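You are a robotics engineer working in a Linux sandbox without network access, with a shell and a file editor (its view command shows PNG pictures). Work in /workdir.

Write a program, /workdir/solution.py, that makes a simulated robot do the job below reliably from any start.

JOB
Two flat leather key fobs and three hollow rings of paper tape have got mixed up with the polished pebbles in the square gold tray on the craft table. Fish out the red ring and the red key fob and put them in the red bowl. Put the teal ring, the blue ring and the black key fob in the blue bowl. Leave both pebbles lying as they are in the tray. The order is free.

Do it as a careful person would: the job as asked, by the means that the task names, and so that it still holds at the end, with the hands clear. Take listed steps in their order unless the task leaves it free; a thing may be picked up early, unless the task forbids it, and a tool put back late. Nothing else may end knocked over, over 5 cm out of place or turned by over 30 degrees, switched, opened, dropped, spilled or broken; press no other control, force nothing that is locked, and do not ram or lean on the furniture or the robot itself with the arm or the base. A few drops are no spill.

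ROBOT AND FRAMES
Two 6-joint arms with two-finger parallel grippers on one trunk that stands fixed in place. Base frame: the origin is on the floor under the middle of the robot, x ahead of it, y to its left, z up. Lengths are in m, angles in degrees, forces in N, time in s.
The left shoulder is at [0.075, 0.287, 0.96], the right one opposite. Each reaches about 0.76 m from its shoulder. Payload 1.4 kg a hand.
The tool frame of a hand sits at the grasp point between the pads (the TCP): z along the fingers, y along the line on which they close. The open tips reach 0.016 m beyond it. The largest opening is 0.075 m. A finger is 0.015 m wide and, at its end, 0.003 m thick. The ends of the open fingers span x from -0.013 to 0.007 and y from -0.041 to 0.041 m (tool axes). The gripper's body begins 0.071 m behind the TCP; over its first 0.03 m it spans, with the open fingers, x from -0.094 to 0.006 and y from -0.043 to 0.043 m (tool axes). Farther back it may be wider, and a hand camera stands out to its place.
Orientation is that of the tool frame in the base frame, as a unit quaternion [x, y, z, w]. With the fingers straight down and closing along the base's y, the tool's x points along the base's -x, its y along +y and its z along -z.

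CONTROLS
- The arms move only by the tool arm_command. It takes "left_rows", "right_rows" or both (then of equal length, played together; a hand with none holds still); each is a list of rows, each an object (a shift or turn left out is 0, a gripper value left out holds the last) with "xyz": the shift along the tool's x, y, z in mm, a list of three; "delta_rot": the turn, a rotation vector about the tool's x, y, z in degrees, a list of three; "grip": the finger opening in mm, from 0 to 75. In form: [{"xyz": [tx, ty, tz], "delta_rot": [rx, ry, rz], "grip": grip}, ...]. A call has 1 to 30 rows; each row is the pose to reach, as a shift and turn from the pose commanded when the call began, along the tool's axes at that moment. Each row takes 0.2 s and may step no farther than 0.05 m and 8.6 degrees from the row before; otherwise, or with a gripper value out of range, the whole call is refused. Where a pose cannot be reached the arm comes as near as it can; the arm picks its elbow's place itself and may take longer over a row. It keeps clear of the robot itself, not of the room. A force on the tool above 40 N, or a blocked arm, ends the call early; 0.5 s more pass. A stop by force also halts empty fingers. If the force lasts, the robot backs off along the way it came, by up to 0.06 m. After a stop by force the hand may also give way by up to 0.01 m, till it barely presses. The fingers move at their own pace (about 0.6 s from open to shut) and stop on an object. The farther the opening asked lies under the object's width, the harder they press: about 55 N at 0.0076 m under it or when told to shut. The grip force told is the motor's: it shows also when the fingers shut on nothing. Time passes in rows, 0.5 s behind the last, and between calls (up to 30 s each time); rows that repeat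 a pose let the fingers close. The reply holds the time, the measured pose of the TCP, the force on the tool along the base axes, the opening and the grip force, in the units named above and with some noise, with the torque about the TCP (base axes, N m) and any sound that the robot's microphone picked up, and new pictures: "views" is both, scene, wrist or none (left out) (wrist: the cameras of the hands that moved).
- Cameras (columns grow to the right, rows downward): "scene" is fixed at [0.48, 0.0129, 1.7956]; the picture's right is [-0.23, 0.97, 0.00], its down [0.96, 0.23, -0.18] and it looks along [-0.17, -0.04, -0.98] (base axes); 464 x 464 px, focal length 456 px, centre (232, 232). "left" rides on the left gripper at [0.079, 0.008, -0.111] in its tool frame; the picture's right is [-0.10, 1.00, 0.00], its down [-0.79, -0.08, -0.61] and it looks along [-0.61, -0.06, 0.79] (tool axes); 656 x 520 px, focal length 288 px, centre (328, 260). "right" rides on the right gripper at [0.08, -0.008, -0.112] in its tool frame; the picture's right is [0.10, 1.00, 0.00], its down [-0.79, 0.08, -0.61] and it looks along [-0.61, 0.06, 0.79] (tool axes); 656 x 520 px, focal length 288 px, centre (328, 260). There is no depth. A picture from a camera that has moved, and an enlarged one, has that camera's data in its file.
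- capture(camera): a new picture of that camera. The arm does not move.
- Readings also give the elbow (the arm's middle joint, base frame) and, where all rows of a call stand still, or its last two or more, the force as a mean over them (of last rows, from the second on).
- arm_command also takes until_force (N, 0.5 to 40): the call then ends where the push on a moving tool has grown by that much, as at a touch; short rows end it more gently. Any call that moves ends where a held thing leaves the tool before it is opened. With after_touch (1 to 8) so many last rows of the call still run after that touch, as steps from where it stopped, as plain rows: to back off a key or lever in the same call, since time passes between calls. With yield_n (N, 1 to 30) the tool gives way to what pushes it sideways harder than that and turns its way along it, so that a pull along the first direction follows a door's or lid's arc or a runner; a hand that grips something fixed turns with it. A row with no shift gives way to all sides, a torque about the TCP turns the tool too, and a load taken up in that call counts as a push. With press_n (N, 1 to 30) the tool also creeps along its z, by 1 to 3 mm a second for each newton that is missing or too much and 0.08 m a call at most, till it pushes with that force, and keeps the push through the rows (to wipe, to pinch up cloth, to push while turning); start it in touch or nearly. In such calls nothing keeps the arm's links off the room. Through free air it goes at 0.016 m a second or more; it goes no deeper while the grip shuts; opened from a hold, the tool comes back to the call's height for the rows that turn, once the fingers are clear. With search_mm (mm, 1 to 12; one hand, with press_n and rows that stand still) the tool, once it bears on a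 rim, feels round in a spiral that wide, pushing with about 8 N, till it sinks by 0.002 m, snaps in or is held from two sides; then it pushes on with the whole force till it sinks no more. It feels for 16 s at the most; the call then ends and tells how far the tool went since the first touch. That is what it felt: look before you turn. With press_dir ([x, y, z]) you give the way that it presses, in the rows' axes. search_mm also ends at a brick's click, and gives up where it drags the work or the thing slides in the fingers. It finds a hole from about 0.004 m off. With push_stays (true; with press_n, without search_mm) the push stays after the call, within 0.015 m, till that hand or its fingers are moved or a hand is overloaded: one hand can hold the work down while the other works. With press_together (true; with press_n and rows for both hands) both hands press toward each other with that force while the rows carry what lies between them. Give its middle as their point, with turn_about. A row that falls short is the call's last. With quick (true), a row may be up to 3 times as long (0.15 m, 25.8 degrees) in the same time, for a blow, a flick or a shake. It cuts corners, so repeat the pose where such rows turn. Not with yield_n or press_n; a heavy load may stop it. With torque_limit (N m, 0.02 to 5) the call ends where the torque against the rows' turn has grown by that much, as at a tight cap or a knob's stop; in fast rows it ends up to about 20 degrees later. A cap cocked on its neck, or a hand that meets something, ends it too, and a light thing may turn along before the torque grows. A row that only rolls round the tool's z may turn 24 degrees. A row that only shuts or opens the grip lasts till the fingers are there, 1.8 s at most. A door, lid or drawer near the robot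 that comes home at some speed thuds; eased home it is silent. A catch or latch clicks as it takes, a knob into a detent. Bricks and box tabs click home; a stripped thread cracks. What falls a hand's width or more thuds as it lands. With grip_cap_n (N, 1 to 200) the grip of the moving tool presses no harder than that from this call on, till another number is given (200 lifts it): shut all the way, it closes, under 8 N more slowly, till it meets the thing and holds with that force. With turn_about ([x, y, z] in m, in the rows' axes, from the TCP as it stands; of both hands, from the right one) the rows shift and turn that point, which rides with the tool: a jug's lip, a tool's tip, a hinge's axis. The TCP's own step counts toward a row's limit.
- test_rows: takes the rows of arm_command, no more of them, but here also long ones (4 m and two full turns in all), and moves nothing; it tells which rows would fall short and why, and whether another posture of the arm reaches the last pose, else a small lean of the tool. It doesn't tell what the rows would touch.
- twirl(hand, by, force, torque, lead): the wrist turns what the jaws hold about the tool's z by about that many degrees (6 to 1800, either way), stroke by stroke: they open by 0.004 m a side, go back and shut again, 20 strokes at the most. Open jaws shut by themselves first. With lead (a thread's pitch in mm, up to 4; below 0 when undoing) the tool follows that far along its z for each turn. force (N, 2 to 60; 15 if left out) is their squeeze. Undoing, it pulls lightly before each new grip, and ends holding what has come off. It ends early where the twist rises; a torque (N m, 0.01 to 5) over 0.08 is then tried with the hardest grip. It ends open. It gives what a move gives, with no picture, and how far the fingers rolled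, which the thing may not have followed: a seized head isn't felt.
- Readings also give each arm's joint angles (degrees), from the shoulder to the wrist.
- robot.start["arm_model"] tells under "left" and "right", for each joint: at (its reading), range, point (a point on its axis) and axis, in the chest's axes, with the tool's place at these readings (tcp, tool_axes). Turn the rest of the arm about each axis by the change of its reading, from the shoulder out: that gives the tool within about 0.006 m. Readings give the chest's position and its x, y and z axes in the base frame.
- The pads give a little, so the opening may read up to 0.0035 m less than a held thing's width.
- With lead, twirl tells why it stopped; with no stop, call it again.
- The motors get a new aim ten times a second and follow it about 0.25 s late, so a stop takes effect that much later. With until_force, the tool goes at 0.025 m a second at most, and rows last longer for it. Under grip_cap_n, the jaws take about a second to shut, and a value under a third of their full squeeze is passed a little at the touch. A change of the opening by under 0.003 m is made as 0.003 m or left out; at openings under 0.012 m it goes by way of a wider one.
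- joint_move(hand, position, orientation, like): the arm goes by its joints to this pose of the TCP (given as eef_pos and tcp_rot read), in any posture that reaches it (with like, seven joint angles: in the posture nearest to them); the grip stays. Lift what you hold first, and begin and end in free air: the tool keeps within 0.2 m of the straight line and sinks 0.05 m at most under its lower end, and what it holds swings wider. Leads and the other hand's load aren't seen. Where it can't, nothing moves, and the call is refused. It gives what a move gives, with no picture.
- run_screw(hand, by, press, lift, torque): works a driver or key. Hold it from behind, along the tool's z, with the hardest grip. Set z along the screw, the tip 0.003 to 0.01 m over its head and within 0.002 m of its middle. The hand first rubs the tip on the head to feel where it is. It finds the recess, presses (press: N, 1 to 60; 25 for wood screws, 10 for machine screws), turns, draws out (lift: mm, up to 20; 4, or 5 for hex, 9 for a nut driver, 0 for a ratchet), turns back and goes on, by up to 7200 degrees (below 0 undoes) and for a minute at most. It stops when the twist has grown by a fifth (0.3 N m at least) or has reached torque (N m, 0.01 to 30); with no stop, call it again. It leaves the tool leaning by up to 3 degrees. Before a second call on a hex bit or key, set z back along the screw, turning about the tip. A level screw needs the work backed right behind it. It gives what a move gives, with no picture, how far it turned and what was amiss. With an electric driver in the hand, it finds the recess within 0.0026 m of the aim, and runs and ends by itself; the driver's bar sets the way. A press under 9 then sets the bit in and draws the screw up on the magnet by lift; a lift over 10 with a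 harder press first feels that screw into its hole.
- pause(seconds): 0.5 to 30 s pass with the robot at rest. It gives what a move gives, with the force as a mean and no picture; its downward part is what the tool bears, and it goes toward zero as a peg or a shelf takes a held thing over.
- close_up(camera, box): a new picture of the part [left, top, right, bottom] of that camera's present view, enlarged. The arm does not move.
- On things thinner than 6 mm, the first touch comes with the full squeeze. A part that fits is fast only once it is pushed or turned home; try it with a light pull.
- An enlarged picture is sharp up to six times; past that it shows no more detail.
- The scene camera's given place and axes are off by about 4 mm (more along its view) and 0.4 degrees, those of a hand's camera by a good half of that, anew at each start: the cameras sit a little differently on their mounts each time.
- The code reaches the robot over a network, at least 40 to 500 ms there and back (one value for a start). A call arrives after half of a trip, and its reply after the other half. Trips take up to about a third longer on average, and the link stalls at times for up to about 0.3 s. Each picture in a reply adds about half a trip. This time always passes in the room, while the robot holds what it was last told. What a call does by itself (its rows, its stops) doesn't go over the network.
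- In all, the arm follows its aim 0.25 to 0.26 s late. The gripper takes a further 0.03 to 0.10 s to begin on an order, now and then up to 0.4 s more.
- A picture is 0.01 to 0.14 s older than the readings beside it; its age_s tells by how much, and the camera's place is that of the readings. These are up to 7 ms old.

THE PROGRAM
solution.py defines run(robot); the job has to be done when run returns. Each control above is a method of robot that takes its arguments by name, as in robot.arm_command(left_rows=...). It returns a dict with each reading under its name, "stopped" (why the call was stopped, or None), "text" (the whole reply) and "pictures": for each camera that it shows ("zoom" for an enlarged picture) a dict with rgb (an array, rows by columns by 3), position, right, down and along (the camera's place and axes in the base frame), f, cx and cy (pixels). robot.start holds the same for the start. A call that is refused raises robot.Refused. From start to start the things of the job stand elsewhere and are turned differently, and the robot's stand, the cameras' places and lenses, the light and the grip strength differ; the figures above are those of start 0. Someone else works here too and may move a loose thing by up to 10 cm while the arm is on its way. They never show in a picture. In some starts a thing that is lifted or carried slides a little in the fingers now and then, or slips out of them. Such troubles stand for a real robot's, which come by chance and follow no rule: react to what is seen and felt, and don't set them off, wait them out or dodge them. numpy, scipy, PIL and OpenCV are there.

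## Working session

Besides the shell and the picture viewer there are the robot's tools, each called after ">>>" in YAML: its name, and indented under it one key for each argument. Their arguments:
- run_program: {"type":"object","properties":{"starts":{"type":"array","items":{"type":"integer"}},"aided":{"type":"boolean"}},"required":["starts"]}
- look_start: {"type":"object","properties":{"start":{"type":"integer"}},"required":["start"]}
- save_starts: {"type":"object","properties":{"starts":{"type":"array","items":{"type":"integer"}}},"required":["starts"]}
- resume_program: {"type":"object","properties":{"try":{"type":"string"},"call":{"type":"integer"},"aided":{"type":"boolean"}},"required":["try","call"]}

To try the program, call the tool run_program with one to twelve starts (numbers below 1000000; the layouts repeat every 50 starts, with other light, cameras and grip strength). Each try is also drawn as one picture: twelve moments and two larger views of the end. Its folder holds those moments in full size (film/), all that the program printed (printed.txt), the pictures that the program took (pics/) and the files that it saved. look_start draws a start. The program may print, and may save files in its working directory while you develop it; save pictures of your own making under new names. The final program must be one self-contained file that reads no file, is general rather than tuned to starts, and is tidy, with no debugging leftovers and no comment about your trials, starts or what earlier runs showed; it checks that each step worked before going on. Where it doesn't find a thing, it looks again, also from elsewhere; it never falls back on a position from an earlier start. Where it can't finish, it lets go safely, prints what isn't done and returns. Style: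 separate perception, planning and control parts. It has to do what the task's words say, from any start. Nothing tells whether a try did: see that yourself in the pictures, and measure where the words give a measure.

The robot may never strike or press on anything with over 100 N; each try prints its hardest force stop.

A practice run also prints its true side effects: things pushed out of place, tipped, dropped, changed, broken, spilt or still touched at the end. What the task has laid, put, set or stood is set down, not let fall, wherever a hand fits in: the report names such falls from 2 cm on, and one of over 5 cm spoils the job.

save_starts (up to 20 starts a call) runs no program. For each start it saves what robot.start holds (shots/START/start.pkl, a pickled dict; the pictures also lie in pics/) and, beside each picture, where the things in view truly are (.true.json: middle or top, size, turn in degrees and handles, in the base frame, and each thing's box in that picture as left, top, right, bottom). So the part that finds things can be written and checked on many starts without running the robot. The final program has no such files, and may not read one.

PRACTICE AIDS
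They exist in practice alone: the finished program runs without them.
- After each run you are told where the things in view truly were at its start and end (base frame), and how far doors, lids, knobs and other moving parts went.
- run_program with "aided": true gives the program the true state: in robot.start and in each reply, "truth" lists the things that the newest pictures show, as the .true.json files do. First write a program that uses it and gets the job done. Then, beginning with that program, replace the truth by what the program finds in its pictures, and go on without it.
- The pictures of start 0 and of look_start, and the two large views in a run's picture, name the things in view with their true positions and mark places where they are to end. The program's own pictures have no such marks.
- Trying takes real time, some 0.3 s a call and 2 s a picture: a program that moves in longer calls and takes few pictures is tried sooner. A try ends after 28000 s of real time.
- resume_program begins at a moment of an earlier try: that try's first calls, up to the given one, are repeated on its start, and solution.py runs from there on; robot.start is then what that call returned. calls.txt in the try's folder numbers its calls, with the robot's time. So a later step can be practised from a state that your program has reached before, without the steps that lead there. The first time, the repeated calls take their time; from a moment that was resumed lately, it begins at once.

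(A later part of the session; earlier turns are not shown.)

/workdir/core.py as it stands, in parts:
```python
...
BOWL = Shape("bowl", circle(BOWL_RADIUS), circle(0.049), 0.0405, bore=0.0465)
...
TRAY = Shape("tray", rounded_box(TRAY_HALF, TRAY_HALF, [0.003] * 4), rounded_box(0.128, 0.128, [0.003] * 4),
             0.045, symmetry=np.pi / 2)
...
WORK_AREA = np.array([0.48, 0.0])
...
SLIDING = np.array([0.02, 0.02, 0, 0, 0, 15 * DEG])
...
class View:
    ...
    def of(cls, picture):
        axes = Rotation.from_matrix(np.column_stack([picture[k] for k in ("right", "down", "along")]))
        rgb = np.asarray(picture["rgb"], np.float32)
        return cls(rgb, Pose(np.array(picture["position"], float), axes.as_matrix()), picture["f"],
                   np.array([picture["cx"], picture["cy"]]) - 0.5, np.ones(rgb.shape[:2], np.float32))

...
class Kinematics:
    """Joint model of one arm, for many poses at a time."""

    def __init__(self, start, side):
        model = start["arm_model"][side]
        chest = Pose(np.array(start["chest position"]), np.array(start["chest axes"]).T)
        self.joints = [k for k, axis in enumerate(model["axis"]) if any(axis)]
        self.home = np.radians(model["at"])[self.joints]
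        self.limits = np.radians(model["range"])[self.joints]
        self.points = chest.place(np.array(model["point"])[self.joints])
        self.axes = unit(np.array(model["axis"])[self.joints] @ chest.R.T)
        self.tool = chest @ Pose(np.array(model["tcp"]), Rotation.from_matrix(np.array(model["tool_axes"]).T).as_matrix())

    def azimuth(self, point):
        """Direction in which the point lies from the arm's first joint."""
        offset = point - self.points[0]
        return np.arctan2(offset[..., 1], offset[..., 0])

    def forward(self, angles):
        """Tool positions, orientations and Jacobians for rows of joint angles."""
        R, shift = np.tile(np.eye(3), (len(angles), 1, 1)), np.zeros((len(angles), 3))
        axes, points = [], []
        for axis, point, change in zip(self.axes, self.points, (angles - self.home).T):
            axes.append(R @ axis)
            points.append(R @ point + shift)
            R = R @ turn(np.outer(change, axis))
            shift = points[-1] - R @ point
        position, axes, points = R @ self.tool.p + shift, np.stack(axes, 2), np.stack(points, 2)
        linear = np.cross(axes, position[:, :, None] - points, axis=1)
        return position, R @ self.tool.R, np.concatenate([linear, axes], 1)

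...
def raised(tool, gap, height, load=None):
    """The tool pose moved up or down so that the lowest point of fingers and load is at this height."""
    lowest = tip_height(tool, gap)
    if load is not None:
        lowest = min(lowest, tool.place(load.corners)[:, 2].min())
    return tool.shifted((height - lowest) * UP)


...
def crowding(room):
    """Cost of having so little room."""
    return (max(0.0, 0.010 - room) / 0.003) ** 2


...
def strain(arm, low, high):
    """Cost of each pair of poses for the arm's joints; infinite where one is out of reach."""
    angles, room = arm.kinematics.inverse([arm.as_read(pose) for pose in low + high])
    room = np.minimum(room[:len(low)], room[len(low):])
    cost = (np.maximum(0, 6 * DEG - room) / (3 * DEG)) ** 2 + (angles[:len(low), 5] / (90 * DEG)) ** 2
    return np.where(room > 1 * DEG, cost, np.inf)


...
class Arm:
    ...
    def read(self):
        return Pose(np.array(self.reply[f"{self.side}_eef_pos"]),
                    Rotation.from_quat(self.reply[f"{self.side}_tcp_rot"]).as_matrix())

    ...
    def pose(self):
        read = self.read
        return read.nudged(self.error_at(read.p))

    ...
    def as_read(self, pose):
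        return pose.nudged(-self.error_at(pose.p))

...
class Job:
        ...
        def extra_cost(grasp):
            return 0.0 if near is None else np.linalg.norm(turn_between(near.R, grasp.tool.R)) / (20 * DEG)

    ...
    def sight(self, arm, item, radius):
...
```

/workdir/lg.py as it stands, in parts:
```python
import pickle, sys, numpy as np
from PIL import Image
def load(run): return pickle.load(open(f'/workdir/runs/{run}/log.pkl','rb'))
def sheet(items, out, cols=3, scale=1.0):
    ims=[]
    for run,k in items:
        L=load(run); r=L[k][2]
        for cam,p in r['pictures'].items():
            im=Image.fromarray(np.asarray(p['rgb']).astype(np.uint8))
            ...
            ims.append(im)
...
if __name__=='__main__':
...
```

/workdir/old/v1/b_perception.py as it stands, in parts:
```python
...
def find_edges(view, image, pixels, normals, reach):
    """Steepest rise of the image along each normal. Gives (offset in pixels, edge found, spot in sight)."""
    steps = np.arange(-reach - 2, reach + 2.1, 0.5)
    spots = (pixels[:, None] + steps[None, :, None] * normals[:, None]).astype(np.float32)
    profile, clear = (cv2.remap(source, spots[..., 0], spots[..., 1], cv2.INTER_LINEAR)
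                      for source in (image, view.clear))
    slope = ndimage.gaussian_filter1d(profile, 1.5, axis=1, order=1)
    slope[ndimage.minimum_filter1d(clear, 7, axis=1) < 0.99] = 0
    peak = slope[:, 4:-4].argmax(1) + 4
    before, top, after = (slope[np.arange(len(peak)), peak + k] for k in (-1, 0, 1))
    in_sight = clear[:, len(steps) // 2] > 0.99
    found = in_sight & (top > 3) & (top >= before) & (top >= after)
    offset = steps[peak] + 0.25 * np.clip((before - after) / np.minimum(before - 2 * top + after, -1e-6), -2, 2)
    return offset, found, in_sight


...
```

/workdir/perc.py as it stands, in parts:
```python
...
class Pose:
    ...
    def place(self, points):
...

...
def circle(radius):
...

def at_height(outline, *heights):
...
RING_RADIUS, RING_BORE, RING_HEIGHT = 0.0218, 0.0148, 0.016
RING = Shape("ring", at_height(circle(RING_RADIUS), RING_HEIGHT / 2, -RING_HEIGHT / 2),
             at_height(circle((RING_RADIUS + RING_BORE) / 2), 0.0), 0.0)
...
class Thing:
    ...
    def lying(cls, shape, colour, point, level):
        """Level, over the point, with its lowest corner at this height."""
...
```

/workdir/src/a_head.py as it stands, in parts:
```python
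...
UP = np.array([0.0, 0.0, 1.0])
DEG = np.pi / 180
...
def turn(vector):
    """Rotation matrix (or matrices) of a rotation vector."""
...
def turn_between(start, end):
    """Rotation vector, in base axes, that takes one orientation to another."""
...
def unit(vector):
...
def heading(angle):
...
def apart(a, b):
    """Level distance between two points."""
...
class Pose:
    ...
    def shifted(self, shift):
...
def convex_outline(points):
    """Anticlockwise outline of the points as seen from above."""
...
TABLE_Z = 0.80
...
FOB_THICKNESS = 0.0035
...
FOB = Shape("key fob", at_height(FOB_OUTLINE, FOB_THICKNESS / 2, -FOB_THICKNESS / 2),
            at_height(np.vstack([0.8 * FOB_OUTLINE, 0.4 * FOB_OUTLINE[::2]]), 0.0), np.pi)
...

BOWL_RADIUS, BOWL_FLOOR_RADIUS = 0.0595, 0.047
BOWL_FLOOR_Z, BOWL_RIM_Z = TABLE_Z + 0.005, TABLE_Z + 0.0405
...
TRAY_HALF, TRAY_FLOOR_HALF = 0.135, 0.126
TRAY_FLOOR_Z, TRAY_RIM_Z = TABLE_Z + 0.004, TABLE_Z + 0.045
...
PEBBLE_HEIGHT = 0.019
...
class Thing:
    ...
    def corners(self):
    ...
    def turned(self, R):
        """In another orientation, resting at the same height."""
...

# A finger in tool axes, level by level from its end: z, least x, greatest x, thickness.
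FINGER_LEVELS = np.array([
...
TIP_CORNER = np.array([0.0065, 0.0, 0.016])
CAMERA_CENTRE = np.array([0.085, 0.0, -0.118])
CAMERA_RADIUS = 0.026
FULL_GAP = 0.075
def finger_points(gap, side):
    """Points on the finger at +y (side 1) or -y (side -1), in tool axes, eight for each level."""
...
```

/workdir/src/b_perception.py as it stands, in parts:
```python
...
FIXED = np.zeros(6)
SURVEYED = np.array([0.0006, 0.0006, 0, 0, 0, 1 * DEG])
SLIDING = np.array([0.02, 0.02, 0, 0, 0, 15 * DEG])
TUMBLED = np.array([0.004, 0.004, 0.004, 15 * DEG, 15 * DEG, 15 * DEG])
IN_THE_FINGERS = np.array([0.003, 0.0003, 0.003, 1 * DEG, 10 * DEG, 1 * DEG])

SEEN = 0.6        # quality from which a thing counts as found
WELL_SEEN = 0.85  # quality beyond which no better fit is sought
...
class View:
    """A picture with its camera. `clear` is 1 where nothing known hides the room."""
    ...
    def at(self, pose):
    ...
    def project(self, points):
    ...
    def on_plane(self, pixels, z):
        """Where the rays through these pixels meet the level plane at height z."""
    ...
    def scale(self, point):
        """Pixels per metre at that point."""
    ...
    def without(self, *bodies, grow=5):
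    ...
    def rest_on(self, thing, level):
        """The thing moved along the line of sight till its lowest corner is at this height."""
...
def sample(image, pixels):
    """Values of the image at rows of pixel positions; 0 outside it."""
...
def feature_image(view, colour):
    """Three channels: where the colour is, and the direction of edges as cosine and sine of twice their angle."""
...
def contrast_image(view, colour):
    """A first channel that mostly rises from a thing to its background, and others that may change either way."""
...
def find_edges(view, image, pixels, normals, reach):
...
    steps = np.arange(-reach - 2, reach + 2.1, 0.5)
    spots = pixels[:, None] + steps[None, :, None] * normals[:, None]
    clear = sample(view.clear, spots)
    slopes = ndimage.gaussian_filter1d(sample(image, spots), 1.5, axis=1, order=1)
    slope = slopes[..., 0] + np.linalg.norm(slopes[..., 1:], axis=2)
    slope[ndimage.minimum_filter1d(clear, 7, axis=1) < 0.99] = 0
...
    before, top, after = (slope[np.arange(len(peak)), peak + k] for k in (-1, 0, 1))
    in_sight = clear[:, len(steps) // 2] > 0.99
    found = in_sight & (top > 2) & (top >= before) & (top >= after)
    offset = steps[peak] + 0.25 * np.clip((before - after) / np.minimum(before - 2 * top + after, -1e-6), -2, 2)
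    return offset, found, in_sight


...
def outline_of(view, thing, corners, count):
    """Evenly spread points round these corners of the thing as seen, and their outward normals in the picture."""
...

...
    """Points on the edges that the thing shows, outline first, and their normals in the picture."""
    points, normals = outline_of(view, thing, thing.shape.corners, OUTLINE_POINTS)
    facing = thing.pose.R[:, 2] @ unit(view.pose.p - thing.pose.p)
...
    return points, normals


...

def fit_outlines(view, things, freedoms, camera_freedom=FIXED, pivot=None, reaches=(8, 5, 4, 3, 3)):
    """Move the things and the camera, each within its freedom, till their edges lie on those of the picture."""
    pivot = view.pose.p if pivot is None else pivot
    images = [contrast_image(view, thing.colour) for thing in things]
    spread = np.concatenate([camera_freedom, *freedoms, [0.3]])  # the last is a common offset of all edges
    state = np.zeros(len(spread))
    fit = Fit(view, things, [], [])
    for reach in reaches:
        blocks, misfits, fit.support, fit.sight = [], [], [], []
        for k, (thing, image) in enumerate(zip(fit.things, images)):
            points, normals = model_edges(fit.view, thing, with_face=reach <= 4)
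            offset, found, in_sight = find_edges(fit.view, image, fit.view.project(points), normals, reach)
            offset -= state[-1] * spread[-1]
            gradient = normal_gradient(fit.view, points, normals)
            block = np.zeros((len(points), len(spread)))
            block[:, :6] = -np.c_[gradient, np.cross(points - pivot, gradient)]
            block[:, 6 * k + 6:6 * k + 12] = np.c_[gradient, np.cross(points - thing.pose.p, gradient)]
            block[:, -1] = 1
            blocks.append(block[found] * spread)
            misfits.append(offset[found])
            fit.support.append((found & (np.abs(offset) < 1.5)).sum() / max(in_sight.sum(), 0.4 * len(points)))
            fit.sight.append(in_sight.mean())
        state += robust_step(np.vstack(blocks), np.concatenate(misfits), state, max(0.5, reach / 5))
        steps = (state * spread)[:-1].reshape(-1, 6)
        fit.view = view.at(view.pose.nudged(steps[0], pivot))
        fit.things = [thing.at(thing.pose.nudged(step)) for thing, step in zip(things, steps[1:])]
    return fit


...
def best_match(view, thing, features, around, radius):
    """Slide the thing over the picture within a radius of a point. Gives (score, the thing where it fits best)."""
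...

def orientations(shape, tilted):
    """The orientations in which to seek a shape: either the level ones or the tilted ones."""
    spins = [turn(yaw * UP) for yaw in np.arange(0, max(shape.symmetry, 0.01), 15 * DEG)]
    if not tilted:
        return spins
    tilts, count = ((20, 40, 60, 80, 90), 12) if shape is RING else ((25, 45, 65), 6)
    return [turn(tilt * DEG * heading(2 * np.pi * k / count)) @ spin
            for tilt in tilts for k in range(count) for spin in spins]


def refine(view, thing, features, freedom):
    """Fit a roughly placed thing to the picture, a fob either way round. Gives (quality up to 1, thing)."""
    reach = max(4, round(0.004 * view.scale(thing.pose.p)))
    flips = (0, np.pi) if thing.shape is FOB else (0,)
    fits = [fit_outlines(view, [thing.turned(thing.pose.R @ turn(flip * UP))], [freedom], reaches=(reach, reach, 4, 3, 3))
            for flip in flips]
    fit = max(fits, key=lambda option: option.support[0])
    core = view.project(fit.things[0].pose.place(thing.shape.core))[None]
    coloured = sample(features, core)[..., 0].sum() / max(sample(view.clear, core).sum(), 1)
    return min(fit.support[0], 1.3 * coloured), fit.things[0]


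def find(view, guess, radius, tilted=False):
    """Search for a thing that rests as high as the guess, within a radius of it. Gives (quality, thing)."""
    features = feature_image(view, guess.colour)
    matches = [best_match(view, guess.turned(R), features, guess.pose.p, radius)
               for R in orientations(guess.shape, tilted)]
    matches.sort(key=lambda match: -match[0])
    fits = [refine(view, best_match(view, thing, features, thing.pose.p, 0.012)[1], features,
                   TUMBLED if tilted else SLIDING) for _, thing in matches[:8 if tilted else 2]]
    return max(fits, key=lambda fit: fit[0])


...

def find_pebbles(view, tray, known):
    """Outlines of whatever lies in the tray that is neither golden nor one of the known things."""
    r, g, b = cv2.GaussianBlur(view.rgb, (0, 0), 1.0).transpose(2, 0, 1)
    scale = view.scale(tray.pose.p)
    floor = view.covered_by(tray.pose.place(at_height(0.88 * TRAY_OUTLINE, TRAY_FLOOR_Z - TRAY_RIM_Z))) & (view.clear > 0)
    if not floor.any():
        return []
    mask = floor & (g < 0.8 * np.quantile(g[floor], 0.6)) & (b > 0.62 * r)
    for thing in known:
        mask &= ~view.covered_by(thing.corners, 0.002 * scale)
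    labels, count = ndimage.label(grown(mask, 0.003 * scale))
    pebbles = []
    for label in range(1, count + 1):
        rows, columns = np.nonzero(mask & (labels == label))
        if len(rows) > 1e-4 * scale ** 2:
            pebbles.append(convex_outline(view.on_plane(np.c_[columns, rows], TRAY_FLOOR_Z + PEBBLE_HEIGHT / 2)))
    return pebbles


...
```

```bash
cd /workdir && python3 - <<'EOF'
s=open('/workdir/src/b_perception.py').read()
def rep(a,b):
    global s
    assert s.count(a)==1,(s.count(a),a); s=s.replace(a,b)
rep('''    """Steepest edge of a contrast image along each normal. Gives (offset in pixels, edge found, spot in sight)."""''',
    '''    """A steep, near edge of a contrast image along each normal. Gives (offset in pixels, edge found, spot in sight)."""''')
rep('''    peak = slope[:, 4:-4].argmax(1) + 4
''','''    peaks = np.where(slope == ndimage.maximum_filter1d(slope, 3, axis=1), slope, 0) / (1 + (steps / reach) ** 2 * 3)
    peak = peaks[:, 4:-4].argmax(1) + 4
''')
rep('''def model_edges(view, thing, with_hole=True):''','''def model_edges(view, thing, with_face=True):''')
rep('''    if thing.shape is RING and with_hole and abs(facing) > 0.3:
        hole, outward = outline_of(view, thing, at_height(circle(RING_BORE), np.sign(facing) * RING_HEIGHT / 2), 40)
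        return np.vstack([points, hole]), np.vstack([normals, -outward])
    return points, normals
''','''    if thing.shape is RING and with_face and abs(facing) > 0.3:
        for radius, outward in ((RING_RADIUS, 1), (RING_BORE, -1)):
            face = outline_of(view, thing, at_height(circle(radius), np.sign(facing) * RING_HEIGHT / 2), 40)
            points, normals = np.vstack([points, face[0]]), np.vstack([normals, outward * face[1]])
    return points, normals
''')
rep("with_hole=reach <= 4","with_face=reach <= 4")
open('/workdir/src/b_perception.py','w').write(s)
EOF
cat src/a_head.py src/b_perception.py > perc.py; sed -i 's#sc=0.08/0.19#sc=1.0#' t6.py; python3 t6.py | cut -c1-420
```

```text
004_start0 3 2.0s red bowl 0.98 [ 0.355 -0.29 ] | blue bowl 1.00 [0.488 0.241] | tray 1.00 1.00 [ 0.42  -0.004] | red ring 1.00 [ 0.05  -0.049] | teal ring 1.00 [0.05  0.055] | blue ring 0.99 [-0.065  0.   ] | red key fob 1.00 [-0.02  -0.065] | black key fob 1.00 [-0.02   0.065]
004_start0 154 1.8s red bowl 0.94 [ 0.354 -0.287] | blue bowl 1.00 [0.488 0.241] | tray 1.00 1.00 [ 0.421 -0.004] | red ring 0.00 [0.084 0.008] | teal ring 0.00 [0.084 0.008] | blue ring 0.00 [0.084 0.008] | red key fob 0.00 [0.106 0.005] | black key fob 0.44 [-0.163 -0.09 ]
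    red bowl 1.00 | red ring 0.94 [ 0.005 -0.   ] t0 | red ring* 0.80 [0.005 0.002] t18 | red key fob 0.77 [-0.001  0.001] t0 | red key fob* 0.78 [-0.     0.003] t2
    blue bowl 1.00 | teal ring 0.70 [ 0.026 -0.004] t0 | teal ring* 0.74 [ 0.027 -0.004] t12 | blue ring* 0.50 [0.    0.051] t84 | black key fob 0.91 [-0.004 -0.019] t0 | black key fob* 0.89 [-0.004 -0.02 ] t30
004_start2 3 1.5s red bowl 0.95 [ 0.506 -0.353] | blue bowl 0.97 [0.499 0.25 ] | tray 0.98 0.89 [ 0.522 -0.043] | red ring 0.90 [ 0.05  -0.049] | teal ring 0.91 [0.049 0.056] | blue ring 0.90 [-0.066 -0.   ] | red key fob 1.00 [-0.02  -0.065] | black key fob 1.00 [-0.021  0.065]
004_start2 134 1.5s red bowl 0.94 [ 0.506 -0.353] | blue bowl 0.95 [0.499 0.25 ] | tray 0.95 0.95 [ 0.522 -0.043] | red ring 0.00 [0.08  0.007] | teal ring 0.00 [0.08  0.007] | blue ring 0.00 [0.08  0.007] | red key fob 0.00 [ 0.182 -0.009] | black key fob 0.33 [0.044 0.154]
    red bowl 1.00 | red ring 0.22 [-0.016  0.01 ] t0 | red ring* 0.53 [0.005 0.04 ] t52 | red key fob 0.88 [ 0.    -0.002] t0 | red key fob* 0.52 [-0.049  0.025] t67
    blue bowl 1.00 | teal ring 0.85 [ 0.025 -0.001] t0 | teal ring* 0.81 [ 0.024 -0.002] t18 | blue ring 0.20 [-0.001 -0.034] t0 | blue ring* 0.44 [ 0.046 -0.025] t83
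004_start19 4 1.8s red bowl 0.97 [ 0.457 -0.282] | blue bowl 1.00 [0.589 0.371] | tray 1.00 1.00 [0.533 0.044] | red ring 0.94 [ 0.051 -0.05 ] | teal ring 0.92 [0.051 0.056] | blue ring 0.88 [-0.066  0.   ] | red key fob 1.00 [-0.02  -0.065] | black key fob 1.00 [-0.02   0.066]
004_start19 144 1.9s red bowl 0.97 [ 0.457 -0.282] | blue bowl 1.00 [0.589 0.371] | tray 1.00 1.00 [0.533 0.044] | red ring 0.00 [ 0.011 -0.002] | teal ring 0.00 [ 0.011 -0.002] | blue ring 0.00 [ 0.011 -0.002] | red key fob 0.00 [ 0.099 -0.114] | black key fob 0.39 [0.076 0.005]
    red bowl 0.52 | red ring* 0.42 [-0.029 -0.045] t81 | red key fob 0.20 [ 0.043 -0.028] t0 | red key fob* 0.47 [0.049 0.022] t73
    blue bowl 1.00 | teal ring 0.63 [0.028 0.006] t0 | teal ring* 0.86 [ 0.024 -0.   ] t8 | blue ring 0.26 [0.015 0.048] t0 | blue ring* 0.58 [ 0.022 -0.04 ] t83 | black key fob 0.80 [0.002 0.   ] t0 | black key fob* 0.84 [-0.001 -0.006] t57
```

```bash
cd /workdir && cat > viz.py <<'EOF'
from PIL import Image, ImageDraw
import numpy as np
def overlay(P, view, things, out=None, zoom=2, box=None):
    im=Image.fromarray(view.rgb.clip(0,255).astype(np.uint8)).resize((view.rgb.shape[1]*zoom,view.rgb.shape[0]*zoom),Image.BICUBIC)
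    d=ImageDraw.Draw(im)
    for t in things:
        pts,n=P.model_edges(view,t); px=view.project(pts)
        off,found,ins=P.find_edges(view,P.contrast_image(view,t.colour),px,n,3)
        for (x,y),o,f,s in zip((px+.5)*zoom,off,found,ins):
            c=(0,255,0) if f and abs(o)<1.5 else ((255,255,255) if s else (90,90,90))
            d.ellipse((x-1.5,y-1.5,x+1.5,y+1.5),fill=c)
    if box: im=im.crop([int(b*zoom) for b in box])
    if out: im.save(out)
    return im
def tile(ims,out,cols=3):
    w=max(i.width for i in ims); h=max(i.height for i in ims)
    S=Image.new('RGB',(w*min(cols,len(ims)),h*((len(ims)+cols-1)//cols)))
    for i,im in enumerate(ims): S.paste(im,((i%cols)*w,(i//cols)*h))
    S.save(out)
EOF
python3 - <<'EOF'
import sys; sys.path.insert(0,'/workdir')
from lg import *; import perc as P; from perc import *; from viz import *
L=load('004_start19'); z=View.of(L[-2][2]['pictures']['zoom']); p=z.on_plane((232,232),BOWL_RIM_Z)
g=Thing.lying(BOWL,'red',p,BOWL_RIM_Z); F=feature_image(z,'red')
s,t=best_match(z,g,F,p,0.03); print(s,t.pose.p-p)
q,b=find(z,g,0.03); print(q,b.pose.p-p)
f=fit_outlines(z,[g],[SLIDING]); print(f.support,f.things[0].pose.p-p)
core=z.project(b.pose.place(BOWL.core))[None]; print(sample(F,core)[...,0].mean())
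tile([overlay(P,z,[b],zoom=1),overlay(P,z,f.things,zoom=1),Image.fromarray((F[...,0]*255).astype(np.uint8))],'view/a.png')
EOF
```

```text
1.7232941389083862 [ 0.00247662 -0.00495154  0.        ]
0.515625 [ 0.00306356 -0.00476593  0.        ]
[np.float64(0.34375)] [ 0.00140994 -0.00153106  0.        ]
0.9958625
```

View /workdir/view/a.png

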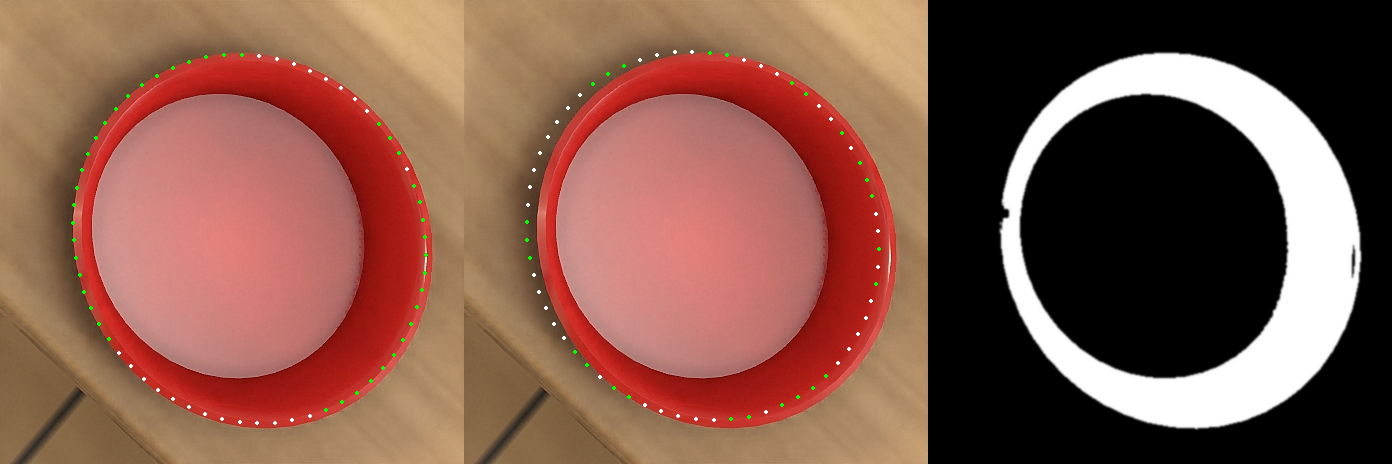

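```bash
cd /workdir && python3 - <<'EOF'
import sys,json,glob; sys.path.insert(0,'/workdir')
from lg import *; import perc as P; from perc import *
np.set_printoptions(suppress=True, linewidth=220, precision=4)
import collections
sz=collections.defaultdict(set)
for s in range(20):
    f=glob.glob(f'shots/{s}/**/*scene*.true.json',recursive=True)[0]; d=json.load(open(f))
    th=d['things'] if isinstance(d,dict) and 'things' in d else d
    for t in th:
        if any(w in t['name'] for w in ('bowl','tray','tape','fob','pebble')): sz[t['name']].add(tuple(round(x,4) for x in t['size']))
for k,v in sz.items(): print(k,sorted(v))
Z=np.array([.02,.02,.03,0,0,.2])
for run in ('004_start0','004_start2','004_start19'):
    L=load(run); out=[]
    for k,c in ((len(L)-2,'red'),(len(L)-1,'blue')):
        z=View.of(L[k][2]['pictures']['zoom']); p=z.on_plane((232,232),BOWL_RIM_Z)
        q,b=find(z,Thing.lying(BOWL,c,p,BOWL_RIM_Z),0.03)
        f=fit_outlines(z,[b],[Z],reaches=(12,12,8,5,3,3)); out.append((c,round(f.support[0],2),round(f.things[0].pose.p[2]-BOWL_RIM_Z,4)))
    ks=[k for k,(n,kw,r) in enumerate(L) if n=='capture']; k=ks[0]
    v=View.of(L[k][2]['pictures']['scene']); z=View.of(L[k+1][2]['pictures']['zoom'])
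    q,tr=find(v,Thing.lying(TRAY,'gold',WORK_AREA,TRAY_RIM_Z),0.3)
    f=fit_outlines(z,[tr],[Z]); out.append(('tray',round(f.support[0],2),round(f.things[0].pose.p[2]-TRAY_RIM_Z,4)))
    print(run,out)
EOF
```

```text
paper tape roll [(0.044, 0.044, 0.016)]
cat bowl [(0.12, 0.117, 0.041)]
leather key fob [(0.04, 0.06, 0.004)]
gold tray [(0.27, 0.27, 0.045)]
polished pebble [(0.036, 0.027, 0.019)]
004_start0 [('red', np.float64(1.0), np.float64(0.0083)), ('blue', np.float64(1.0), np.float64(0.003)), ('tray', np.float64(0.98), np.float64(-0.0047))]
004_start2 [('red', np.float64(1.0), np.float64(0.0065)), ('blue', np.float64(1.0), np.float64(0.0086)), ('tray', np.float64(0.9), np.float64(-0.002))]
004_start19 [('red', np.float64(0.98), np.float64(0.0181)), ('blue', np.float64(1.0), np.float64(0.0154)), ('tray', np.float64(1.0), np.float64(0.0063))]
```

```bash
cd /workdir && python3 - <<'EOF'
s=open('/workdir/src/a_head.py').read()
s=s.replace("BOWL_RADIUS, BOWL_FLOOR_RADIUS = 0.0595, 0.047","BOWL_RADIUS, BOWL_FLOOR_RADIUS = 0.0599, 0.048")
s=s.replace('''# A finger in tool axes''','''def room_in_bowl(points, bowl):
    """Distance of each point from the bowl's inner wall; negative in the wall and beyond it."""
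    wall = np.interp(points[:, 2], (BOWL_FLOOR_Z, BOWL_RIM_Z), (BOWL_FLOOR_RADIUS, BOWL_RADIUS - 0.003))
    inward = wall - np.linalg.norm(points[:, :2] - bowl.pose.p[:2], axis=1)
    above = points[:, 2] - BOWL_RIM_Z
    return np.where(above > 0, np.hypot(np.maximum(inward, 0), above), inward)


# A finger in tool axes''')
open('/workdir/src/a_head.py','w').write(s)

s=open('/workdir/src/b_perception.py').read()
def rep(a,b):
    global s
    assert s.count(a)==1,(s.count(a),a); s=s.replace(a,b)
rep('''SURVEYED = np.array([0.0006, 0.0006, 0, 0, 0, 1 * DEG])
SLIDING = np.array([0.02, 0.02, 0, 0, 0, 15 * DEG])
TUMBLED = np.array([0.004, 0.004, 0.004, 15 * DEG, 15 * DEG, 15 * DEG])
''','''SURVEYED = np.array([0.0007, 0.0007, 0.0005, 0, 0, 1 * DEG])
RESTING = np.array([0.002, 0.002, 0.002, 2 * DEG, 2 * DEG, 5 * DEG])
SLIDING = np.array([0.01, 0.01, 0.006, 0, 0, 15 * DEG])
TUMBLED = np.array([0.006, 0.006, 0.008, 12 * DEG, 12 * DEG, 15 * DEG])
''')
a=s.index("def orientations(shape, tilted):"); b=s.index("def refine(")
s=s[:a]+'''def level_orientations(shape):
    return [turn(yaw * UP) for yaw in np.arange(0, max(shape.symmetry, 0.01), 15 * DEG)]


def tilted_orientations(shape):
    tilts, directions = ((0, 20, 40, 60, 80, 90), 12) if shape is RING else ((0, 25, 45, 65), 6)
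    return [turn(tilt * DEG * heading(2 * np.pi * k / directions)) @ spin
            for tilt in tilts for k in range(directions if tilt else 1) for spin in level_orientations(shape)]


'''+s[b:]
a=s.index("def find(view, guess, radius, tilted=False):"); b=s.index("def find_pebbles(")
s=s[:a]+'''def find(view, guess, radius, orientations=None, freedom=SLIDING):
    """Search within a radius of the guess for a thing that rests about as high, level unless told otherwise.

    Gives (quality, thing).
    """
    orientations = orientations or level_orientations(guess.shape)
    features = feature_image(view, guess.colour)
    matches = [best_match(view, guess.turned(R), features, guess.pose.p, radius) for R in orientations]
    matches.sort(key=lambda match: -match[0])
    fits = [refine(view, best_match(view, thing, features, thing.pose.p, 0.012)[1], features, freedom)
            for _, thing in matches[:2 if len(matches) < 20 else 8]]
    return max(fits, key=lambda fit: fit[0])


def find_anyhow(view, guess, radius):
    """Like find, for a thing that may have turned over since it was last seen."""
    best = find(view, guess, radius, [guess.pose.R], TUMBLED if guess.tilt else SLIDING)
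    if best[0] < WELL_SEEN:
        other = find(view, guess, radius, tilted_orientations(guess.shape), TUMBLED)
        if other[0] > best[0] + 0.05:
            return other
    return best


'''+s[b:]
s+='''

def locate_camera(view, expected, seen, landmarks, freedom, camera_freedom):
    """Move a hand's camera so that a thing seen in its picture is where it is expected, and the landmarks too."""
    view = view.at(view.pose.shifted(expected.pose.p - seen.pose.p))
    return fit_outlines(view, [expected.at(Pose(expected.pose.p, seen.pose.R)), *landmarks],
                        [freedom] + [SURVEYED] * len(landmarks), camera_freedom, expected.pose.p,
                        reaches=(16, 12, 8, 5, 4, 3, 3), aligned=1)


# ---- the scene camera

@dataclass
class Scene:
    tray: Thing = None
    bowls: dict = field(default_factory=dict)    # by colour
    items: dict = field(default_factory=dict)    # by name
    pebbles: list = field(default_factory=list)  # outlines

    def bowl_at(self, point):
        return next((bowl for bowl in self.bowls.values() if apart(point, bowl.pose.p) < BOWL_RADIUS - 0.004), None)

    def floor_at(self, point):
        if self.bowl_at(point):
            return BOWL_FLOOR_Z
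        in_tray = np.abs(self.tray.pose.inverse().place(point)[:2]).max() < TRAY_HALF
        return TRAY_FLOOR_Z if in_tray else TABLE_Z

    def others(self, item):
        return [thing for thing in self.items.values() if thing.name != item.name]


class Surveyor:
    """Finds the tray, the bowls and the things with the scene camera."""

    def __init__(self, robot):
        self.robot = robot
        self.overview = None
        self.close_ups = {}

    def capture(self):
        self.overview = View.of(self.robot.capture(camera="scene")["pictures"]["scene"])
        self.close_ups = {}

    def close_up(self, key, point, half_width):
        if key not in self.close_ups:
            size = np.array(self.overview.clear.shape[::-1])
            half = min(half_width * self.overview.scale(point), size.min() / 2)
            middle = np.clip(self.overview.project(point), half, size - half)
            box = [int(edge) for edge in np.r_[middle - half, middle + half]]
            self.close_ups[key] = View.of(self.robot.close_up(camera="scene", box=box)["pictures"]["zoom"])
        return self.close_ups[key]

    def find_vessel(self, shape, colour):
        """A bowl or the tray, or None."""
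        rim, half_width = (BOWL_RIM_Z, 0.085) if shape is BOWL else (TRAY_RIM_Z, 0.19)
        quality, vessel = find(self.overview, Thing.lying(shape, colour, WORK_AREA, rim), 0.6)
        if quality < SEEN / 2:
            return None
        vessel = self.overview.rest_on(vessel, rim)
        view = self.close_up(vessel.name, vessel.pose.p, half_width)
        quality, vessel = find(view, vessel, 0.02, [vessel.pose.R])
        debug(f"  {vessel.name} {quality:.2f} {view.rest_on(vessel, rim).pose.p.round(4)}")
        return view.rest_on(vessel, rim) if quality > SEEN else None

    def places(self, scene, far):
        """Where to seek a thing: (view, middle, radius, the bowl that it would lie in)."""
        bowls = list(scene.bowls.values())
        hidden = [np.vstack([bowl.corners, bowl.pose.place(at_height(circle(0.049), TABLE_Z - BOWL_RIM_Z))])
                  for bowl in bowls]
        yield self.close_up(scene.tray.name, scene.tray.pose.p, 0.19).without(*hidden, grow=1), scene.tray.pose.p, 0.17, None
        for bowl in bowls:
            yield self.close_up(bowl.name, bowl.pose.p, 0.085), bowl.pose.p, 0.04, bowl
        middles = [bowl.pose.p for bowl in bowls]
        if far:
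            middles += [scene.tray.pose.p + (x, y, 0) for x in (-0.05, 0.2) for y in (-0.42, -0.14, 0.14, 0.42)]
        for k, middle in enumerate(middles):
            yield self.close_up(k, middle, 0.21).without(*hidden, grow=1), middle, 0.19, None

    def find_item(self, scene, shape, colour, tilted, far):
        """The best sighting of a ring or fob as (quality, thing); None for the thing if there is none."""
        best = (0.0, None)
        for view, middle, radius, bowl in self.places(scene, far):
            guess = Thing.lying(shape, colour, middle, scene.floor_at(middle))
            view = view.without(*(item.corners for item in scene.items.values() if item.colour == colour), grow=2)
            quality, item = (find(view, guess, radius, tilted_orientations(shape), TUMBLED) if tilted
                             else find(view, guess, radius))
            item = view.rest_on(item, guess.bottom)
            item = view.rest_on(item, scene.floor_at(item.pose.p))
            if quality > best[0] and (bowl is None or room_in_bowl(item.corners, bowl).min() > -0.005):
                best = (quality, item)
            if best[0] > WELL_SEEN:
                break
        return best

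    def survey(self, wanted, covered, before):
        """The scene with the wanted things (shape, colour) that are in sight.

        The things named in `covered` may lie under others, and are not sought far. A vessel that cannot be
        seen now is taken to stand as in the scene before.
        """
        self.capture()
        scene = Scene(self.find_vessel(TRAY, "gold") or before.tray)
        if scene.tray is None:
            return scene
        for colour in ("red", "blue"):
            bowl = self.find_vessel(BOWL, colour) or before.bowls.get(colour)
            if bowl:
                scene.bowls[colour] = bowl
        for shape, colour in sorted(wanted, key=lambda kind: kind[0] is FOB):
            name = f"{colour} {shape.name}"
            quality, item = self.find_item(scene, shape, colour, tilted=False, far=False)
            for far in (False, True):
                if name not in covered and quality < (SEEN if far else SEEN + 0.15):
                    quality, item = max((quality, item), self.find_item(scene, shape, colour, tilted=True, far=far),
                                        key=lambda sighting: sighting[0])
            debug(f"  {name} {quality:.2f}", "" if item is None else f"{item.pose.p.round(4)} tilt {item.tilt / DEG:.0f}")
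            if quality > SEEN:
                scene.items[name] = item
        scene.pebbles = find_pebbles(self.close_up(scene.tray.name, scene.tray.pose.p, 0.19), scene.tray, scene.items.values())
        debug("  pebbles", [p.mean(0).round(3) for p in scene.pebbles])
        return scene
'''
rep('''def fit_outlines(view, things, freedoms, camera_freedom=FIXED, pivot=None, reaches=(8, 5, 4, 3, 3)):
    """Move the things and the camera, each within its freedom, till their edges lie on those of the picture."""
''','''def fit_outlines(view, things, freedoms, camera_freedom=FIXED, pivot=None, reaches=(8, 5, 4, 3, 3), aligned=0):
    """Move the things and the camera, each within its freedom, till their edges lie on those of the picture.

    Edges are sought within each of the reaches (pixels) in turn, for the first `aligned` things only close by.
    """
''')
rep('''    for reach in reaches:
        blocks, misfits, fit.support, fit.sight = [], [], [], []
        for k, (thing, image) in enumerate(zip(fit.things, images)):
''','''    for widest in reaches:
        blocks, misfits, fit.support, fit.sight = [], [], [], []
        for k, (thing, image) in enumerate(zip(fit.things, images)):
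            reach = min(widest, 4) if k < aligned else widest
''')
rep("state, max(0.5, reach / 5))\n        steps","state, max(0.5, widest / 5))\n        steps")
open('/workdir/src/b_perception.py','w').write(s)
EOF
cat > src/c_planning.py <<'EOF'


# ======================================================================================
# Planning
# ======================================================================================

CARRY_Z = TRAY_RIM_Z + 0.012  # lowest point of the hand and its load on the way
LOOK_Z = TRAY_RIM_Z + 0.025   # fingertips for the first look at a thing
SPARE_GAP = 0.018             # how much wider than a thing the fingers come down
RELEASE_GAP = 0.010           # how much wider than a thing they open to let it go
GRIP_DEPTH = 0.0065           # how far the fingertips reach below the middle of a thing
RING_SEAT = 0.0245            # two rings lie this far to each side of a bowl's middle


class Kinematics:
    """Joint model of one arm, for many poses at a time."""

    def __init__(self, start, side):
        model = start["arm_model"][side]
        chest = Pose(np.array(start["chest position"]), np.array(start["chest axes"]).T)
        joints = [k for k, axis in enumerate(model["axis"]) if any(axis)]
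        self.home = np.radians(model["at"])[joints]
        self.limits = np.radians(model["range"])[joints]
        self.points = chest.place(np.array(model["point"])[joints])
        self.axes = unit(np.array(model["axis"])[joints] @ chest.R.T)
        self.tool = chest @ Pose(np.array(model["tcp"]), Rotation.from_matrix(np.array(model["tool_axes"]).T).as_matrix())
        self.shoulder = self.points[0]

    def azimuth(self, point):
        """Direction in which the point lies from the arm's first joint."""
        offset = point - self.shoulder
        return np.arctan2(offset[..., 1], offset[..., 0])

    def forward(self, angles):
        """Tool positions, orientations and Jacobians for rows of joint angles."""
        R, shift = np.tile(np.eye(3), (len(angles), 1, 1)), np.zeros((len(angles), 3))
        axes, points = [], []
        for axis, point, change in zip(self.axes, self.points, (angles - self.home).T):
            axes.append(R @ axis)
            points.append(R @ point + shift)
            R = R @ turn(np.outer(change, axis))
            shift = points[-1] - R @ point
        position, axes, points = R @ self.tool.p + shift, np.stack(axes, 2), np.stack(points, 2)
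        linear = np.cross(axes, position[:, :, None] - points, axis=1)
        return position, R @ self.tool.R, np.concatenate([linear, axes], 1)

    def inverse(self, poses):
        """Elbow-up joint angles for the poses, and how far each stays from the joints' ends (< 0: out of reach)."""
        position, R = np.array([pose.p for pose in poses]), np.array([pose.R for pose in poses])
        angles = np.tile(np.radians([0.0, 45, 70, 60, 90, 0]), (len(poses), 1))
        angles[:, 0] = self.azimuth(position) * self.axes[0, 2]
        roll = self.forward(angles)[1].transpose(0, 2, 1) @ R
        angles[:, 5] = (np.arctan2(roll[:, 1, 0] - roll[:, 0, 1], roll[:, 0, 0] + roll[:, 1, 1])
                        * np.sign(self.axes[5] @ self.tool.R[:, 2]))
        weights = np.array([1, 1, 1, 0.2, 0.2, 0.2])
        for _ in range(20):
            reached, reached_R, jacobian = self.forward(angles)
            miss = np.c_[position - reached, turn_between(reached_R, R)] * weights
            jacobian = jacobian * weights[:, None]
            across = jacobian.transpose(0, 2, 1)
            change = np.linalg.solve(across @ jacobian + 1e-4 * np.eye(6), across @ miss[:, :, None])
            angles += np.clip(change[:, :, 0], -0.4, 0.4)
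            angles[:, 2] = np.maximum(angles[:, 2], 20 * DEG)
        room = np.minimum(angles - self.limits[:, 0], self.limits[:, 1] - angles).min(1)
        room = np.minimum(room, (angles[:, 2] - 24 * DEG) / 3)
        return angles, np.where(np.linalg.norm(miss, axis=1) < 1e-3, room, -1.0)

    def swing(self, start, end, heights):
        """Poses from start to end along a straight line in joint space.

        `heights` gives a pose's lowest point; that changes evenly on the way.
        """
        (first, last), _ = self.inverse([start, end])
        shares = np.linspace(0, 1, 41)[1:-1]
        positions, orientations, _ = self.forward(first + shares[:, None] * (last - first))
        wanted = heights(start) + shares * (heights(end) - heights(start))
        poses = [Pose(p, R) for p, R in zip(positions, orientations)]
        return [pose.shifted((z - heights(pose)) * UP) for pose, z in zip(poses, wanted)] + [end]


def tool_axes(closing, lean):
    """Fingers down and closing along a level line, their tips swung forward about that line by the lean."""
    return np.column_stack([np.cross(closing, -UP), closing, -UP]) @ turn([0, -lean, 0])


def lean_of(tool):
    return np.arctan2(-tool.R[2, 0], -tool.R[2, 2])


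def lowest(tool, gap, load=None):
    """Height of the lowest point of the fingers and of their load (a thing in the tool frame)."""
    points = [finger_points(gap, side)[:16] for side in (1, -1)] + ([load.corners] if load else [])
    return tool.place(np.vstack(points))[:, 2].min()


def raised(tool, gap, height, load=None):
    """The tool pose moved up or down so that the lowest point of fingers and load is at this height."""
    return tool.shifted((height - lowest(tool, gap, load)) * UP)


class Obstacles:
    """What the hand has to avoid while it takes or sets down an item, perhaps inside a bowl."""

    def __init__(self, scene, item, bowl):
        self.bowl = bowl
        self.bodies = [(outline, TRAY_FLOOR_Z + PEBBLE_HEIGHT) for outline in scene.pebbles]
        for inner, top in ((TRAY_FLOOR_HALF, TRAY_FLOOR_Z + 0.012), (TRAY_FLOOR_HALF + 0.003, TRAY_RIM_Z)):
            wall = at_height(np.array([(x, y) for x in (inner, TRAY_HALF) for y in (-TRAY_HALF, TRAY_HALF)]), 0.0)
            self.bodies += [(convex_outline(scene.tray.pose.place(wall @ turn(k * np.pi / 2 * UP))), top) for k in range(4)]
        for thing in [*scene.bowls.values(), *scene.others(item)]:
            if thing is not bowl:
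                self.bodies.append((convex_outline(thing.corners[::3]), thing.corners[:, 2].max()))

    def distance(self, points):
        """Distance of each point from the nearest obstacle; negative inside."""
        nearest = room_in_bowl(points, self.bowl) if self.bowl else np.full(len(points), np.inf)
        for outline, top in self.bodies:
            sides = np.roll(outline, -1, 0) - outline
            normals = unit(np.c_[sides[:, 1], -sides[:, 0]])
            beside = (points[:, :2] @ normals.T - (outline * normals).sum(1)).max(1)
            above = points[:, 2] - top
            nearest = np.minimum(nearest, np.where((beside > 0) & (above > 0), np.hypot(beside, above),
                                                   np.maximum(beside, above)))
        return nearest

    def clearance(self, tools, gaps):
        """Least room round the fingers and the camera, for each tool pose with its finger opening."""
        points = np.array([tool.place(np.vstack([finger_points(gap, 1), finger_points(gap, -1), CAMERA_CENTRE]))
                           for tool, gap in zip(tools, gaps)])
        room = self.distance(points.reshape(-1, 3)).reshape(len(tools), -1)
        return np.minimum(room[:, :-1].min(1), np.minimum(room[:, -1], points[:, -1, 2] - TRAY_RIM_Z + 0.015) - CAMERA_RADIUS)


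def crowding(room):
    """Cost of having so little room."""
    return np.where(room > -0.002, (np.maximum(0.0, 0.010 - room) / 0.003) ** 2, np.inf)


def strain(arm, low, high):
    """Cost of each pair of poses for the arm's joints; infinite where one is out of reach."""
    angles, room = arm.kinematics.inverse([arm.as_read(pose) for pose in low + high])
    room = np.minimum(room[:len(low)], room[len(low):])
    cost = (np.maximum(0, 6 * DEG - room) / (3 * DEG)) ** 2 + (angles[:len(low), 5] / (90 * DEG)) ** 2
    return np.where(room > 1 * DEG, cost, np.inf)


@dataclass
class Grasp:
    tool: Pose
    width: float    # of the thing between the pads
    gap: float      # opening with which the fingers come down
    on_floor: bool  # the fingertips have to bear on the floor to get hold of it
    cost: float


def closing_lines(item):
    """Level lines along which the fingers can close on the item, each with how far it is askew, and a cost."""
    if item.shape is RING:
        lines = [heading(yaw) for yaw in np.arange(0, 360, 10) * DEG]
        return [(line, np.arcsin(abs(line @ item.pose.R[:, 2])), 0.0) for line in lines]
    return [(sign * unit(axis * (1, 1, 0)), np.arcsin(min(abs(axis[2]), 1)), cost)
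            for axis, cost in ((item.pose.R[:, 1], 0.0), (item.pose.R[:, 0], 3.0)) for sign in (1, -1)]


def grasp_options(item, floor):
    best_lean = 15 * DEG if item.shape is RING else 5 * DEG
    shifts = (0.0,) if item.shape is RING else (0.0, 0.008, -0.008)
    for line, askew, line_cost in closing_lines(item):
        if askew > (25 if item.shape is RING else 40) * DEG:
            continue
        width = np.ptp(item.corners @ line)
        tips = item.pose.p[2] - width / 2 * np.tan(askew) - GRIP_DEPTH
        forward = np.cross(line, UP)
        for shift in shifts:
            corner = np.r_[item.pose.p[:2], max(tips, floor)] + (shift - 0.005) * forward
            for lean in np.arange(-6, 46, 3) * DEG:
                R = tool_axes(line, lean)
                tool = raised(Pose(corner - R @ TIP_CORNER, R), width, corner[2])
                for spare, spare_cost in ((SPARE_GAP, 0.0), (0.55 * SPARE_GAP, 2.0)):
                    cost = (line_cost + spare_cost + (askew / (10 * DEG)) ** 2 + abs(lean - best_lean) / (10 * DEG)
                            + abs(shift) / 0.004)
                    yield Grasp(tool, width, min(width + spare, FULL_GAP), tips < floor - 0.002, cost)


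def plan_grasp(arm, scene, item, extra_cost):
    """Grasps that are in reach and free, the cheapest of each lean, best first."""
    options = list(grasp_options(item, scene.floor_at(item.pose.p)))
    if not options:
        return []
    tools = [option.tool for option in options]
    room = Obstacles(scene, item, scene.bowl_at(item.pose.p)).clearance(tools, [option.gap for option in options])
    costs = (crowding(room) + strain(arm, tools, [raised(option.tool, option.gap, LOOK_Z) for option in options])
             + [option.cost + extra_cost(option) for option in options])
    by_lean = {}
    for k in np.argsort(costs):
        if np.isfinite(costs[k]):
            by_lean.setdefault(round(lean_of(tools[k]) / DEG), replace(options[k], cost=costs[k]))
    return list(by_lean.values())


def bowl_seats(arm, scene, item, bowl, rings_to_come):
    """Places (point, cost) for an item in a bowl, leaving room for the rings that are there or are to come."""
    contents = [thing for thing in scene.others(item) if scene.bowl_at(thing.pose.p) is bowl]
    rings = [thing for thing in contents if thing.shape is RING]
    middle = bowl.pose.p
    if item.shape is FOB or not (rings or rings_to_come):
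        points = [middle]
    elif rings:
        points = [middle - RING_SEAT * unit((rings[0].pose.p - middle) * (1, 1, 0))]
    else:
        points = [middle + RING_SEAT * heading(arm.kinematics.azimuth(middle) + yaw) for yaw in (0, 1, -1)]
    seats = []
    for k, point in enumerate(points):
        under = [ring.corners[:, 2].max() for ring in rings if apart(point, ring.pose.p) < 2 * RING_RADIUS - 0.005]
        floor = max(under, default=BOWL_FLOOR_Z + (FOB_THICKNESS if item.shape is RING else 0))
        seats.append((np.r_[point[:2], floor], float(k > 0)))
    return seats


def tray_seats(scene, item, towards):
    """The free places (point, cost) on the tray's floor that are nearest to a point."""
    grid = np.arange(-0.09, 0.091, 0.015)
    points = scene.tray.pose.place([(x, y, TRAY_FLOOR_Z - TRAY_RIM_Z) for x in grid for y in grid])
    room = Obstacles(scene, item, None).distance(points) - np.linalg.norm(item.shape.corners[:, :2], axis=1).max()
    costs = crowding(room - 0.005) + np.linalg.norm((points - towards)[:, :2], axis=1) / 0.03
    return [(points[k], costs[k] - costs.min()) for k in np.argsort(costs)[:3] if np.isfinite(costs[k])]


def plan_release(arm, scene, load, gap, seats, bowl):
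    """The tool pose that sets a load down best on one of the seats, as (cost, pose); the cost may be infinite."""
    tools, costs = [], []
    level_lean = np.arctan(load.pose.R[0, 2] / (load.pose.R[2, 2] or 1e-9))
    leans = np.r_[np.clip(level_lean + np.array([0, 6, -6, 12, -12]) * DEG, -15 * DEG, 45 * DEG), np.array([0, 20, 40]) * DEG]
    for seat, seat_cost in seats:
        for lean in np.unique(leans):
            for yaw in np.arange(0, 360, 10) * DEG:
                R = tool_axes(heading(yaw), lean)
                tools.append(raised(Pose(seat - R @ load.pose.p, R), gap, seat[2], load))
                costs.append(seat_cost + np.hypot(abs(lean - level_lean) / (3 * DEG), 1) - 1)
    if not tools:
        return np.inf, None
    costs = (np.array(costs) + crowding(Obstacles(scene, load, bowl).clearance(tools, [gap] * len(tools)) + 0.002)
             + strain(arm, tools, [raised(tool, gap, CARRY_Z, load) for tool in tools]))
    return costs.min(), tools[costs.argmin()]


def plan_look(arm, point):
    """A tool pose from which the hand's camera overlooks the surroundings of the point, or None."""
    across = heading(arm.kinematics.azimuth(point) + np.pi / 2)
    tools = [Pose(np.r_[point[:2], LOOK_Z + 0.06], tool_axes(across, lean)) for lean in np.arange(15, 61, 5) * DEG]
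    return next((tool for tool, room in zip(tools, arm.kinematics.inverse(tools)[1]) if room > 3 * DEG), None)
EOF
python3 - <<'EOF'
import numpy as np, sys
sys.path.insert(0,'/workdir')
src=open('/workdir/src/a_head.py').read()+open('/workdir/src/b_perception.py').read()+open('/workdir/src/c_planning.py').read()
exec(src)
R=tool_axes(heading(np.pi/2),20*DEG); print(R.round(2), lean_of(Pose(np.zeros(3),R))/DEG)
load=Thing(RING,'red',Pose(np.zeros(3),R.T)); print(np.arctan(load.pose.R[0,2]/load.pose.R[2,2])/DEG)
EOF
```

```text
[[-0.94  0.    0.34]
 [ 0.    1.   -0.  ]
 [-0.34  0.   -0.94]] 19.999999999999996
19.999999999999996
```

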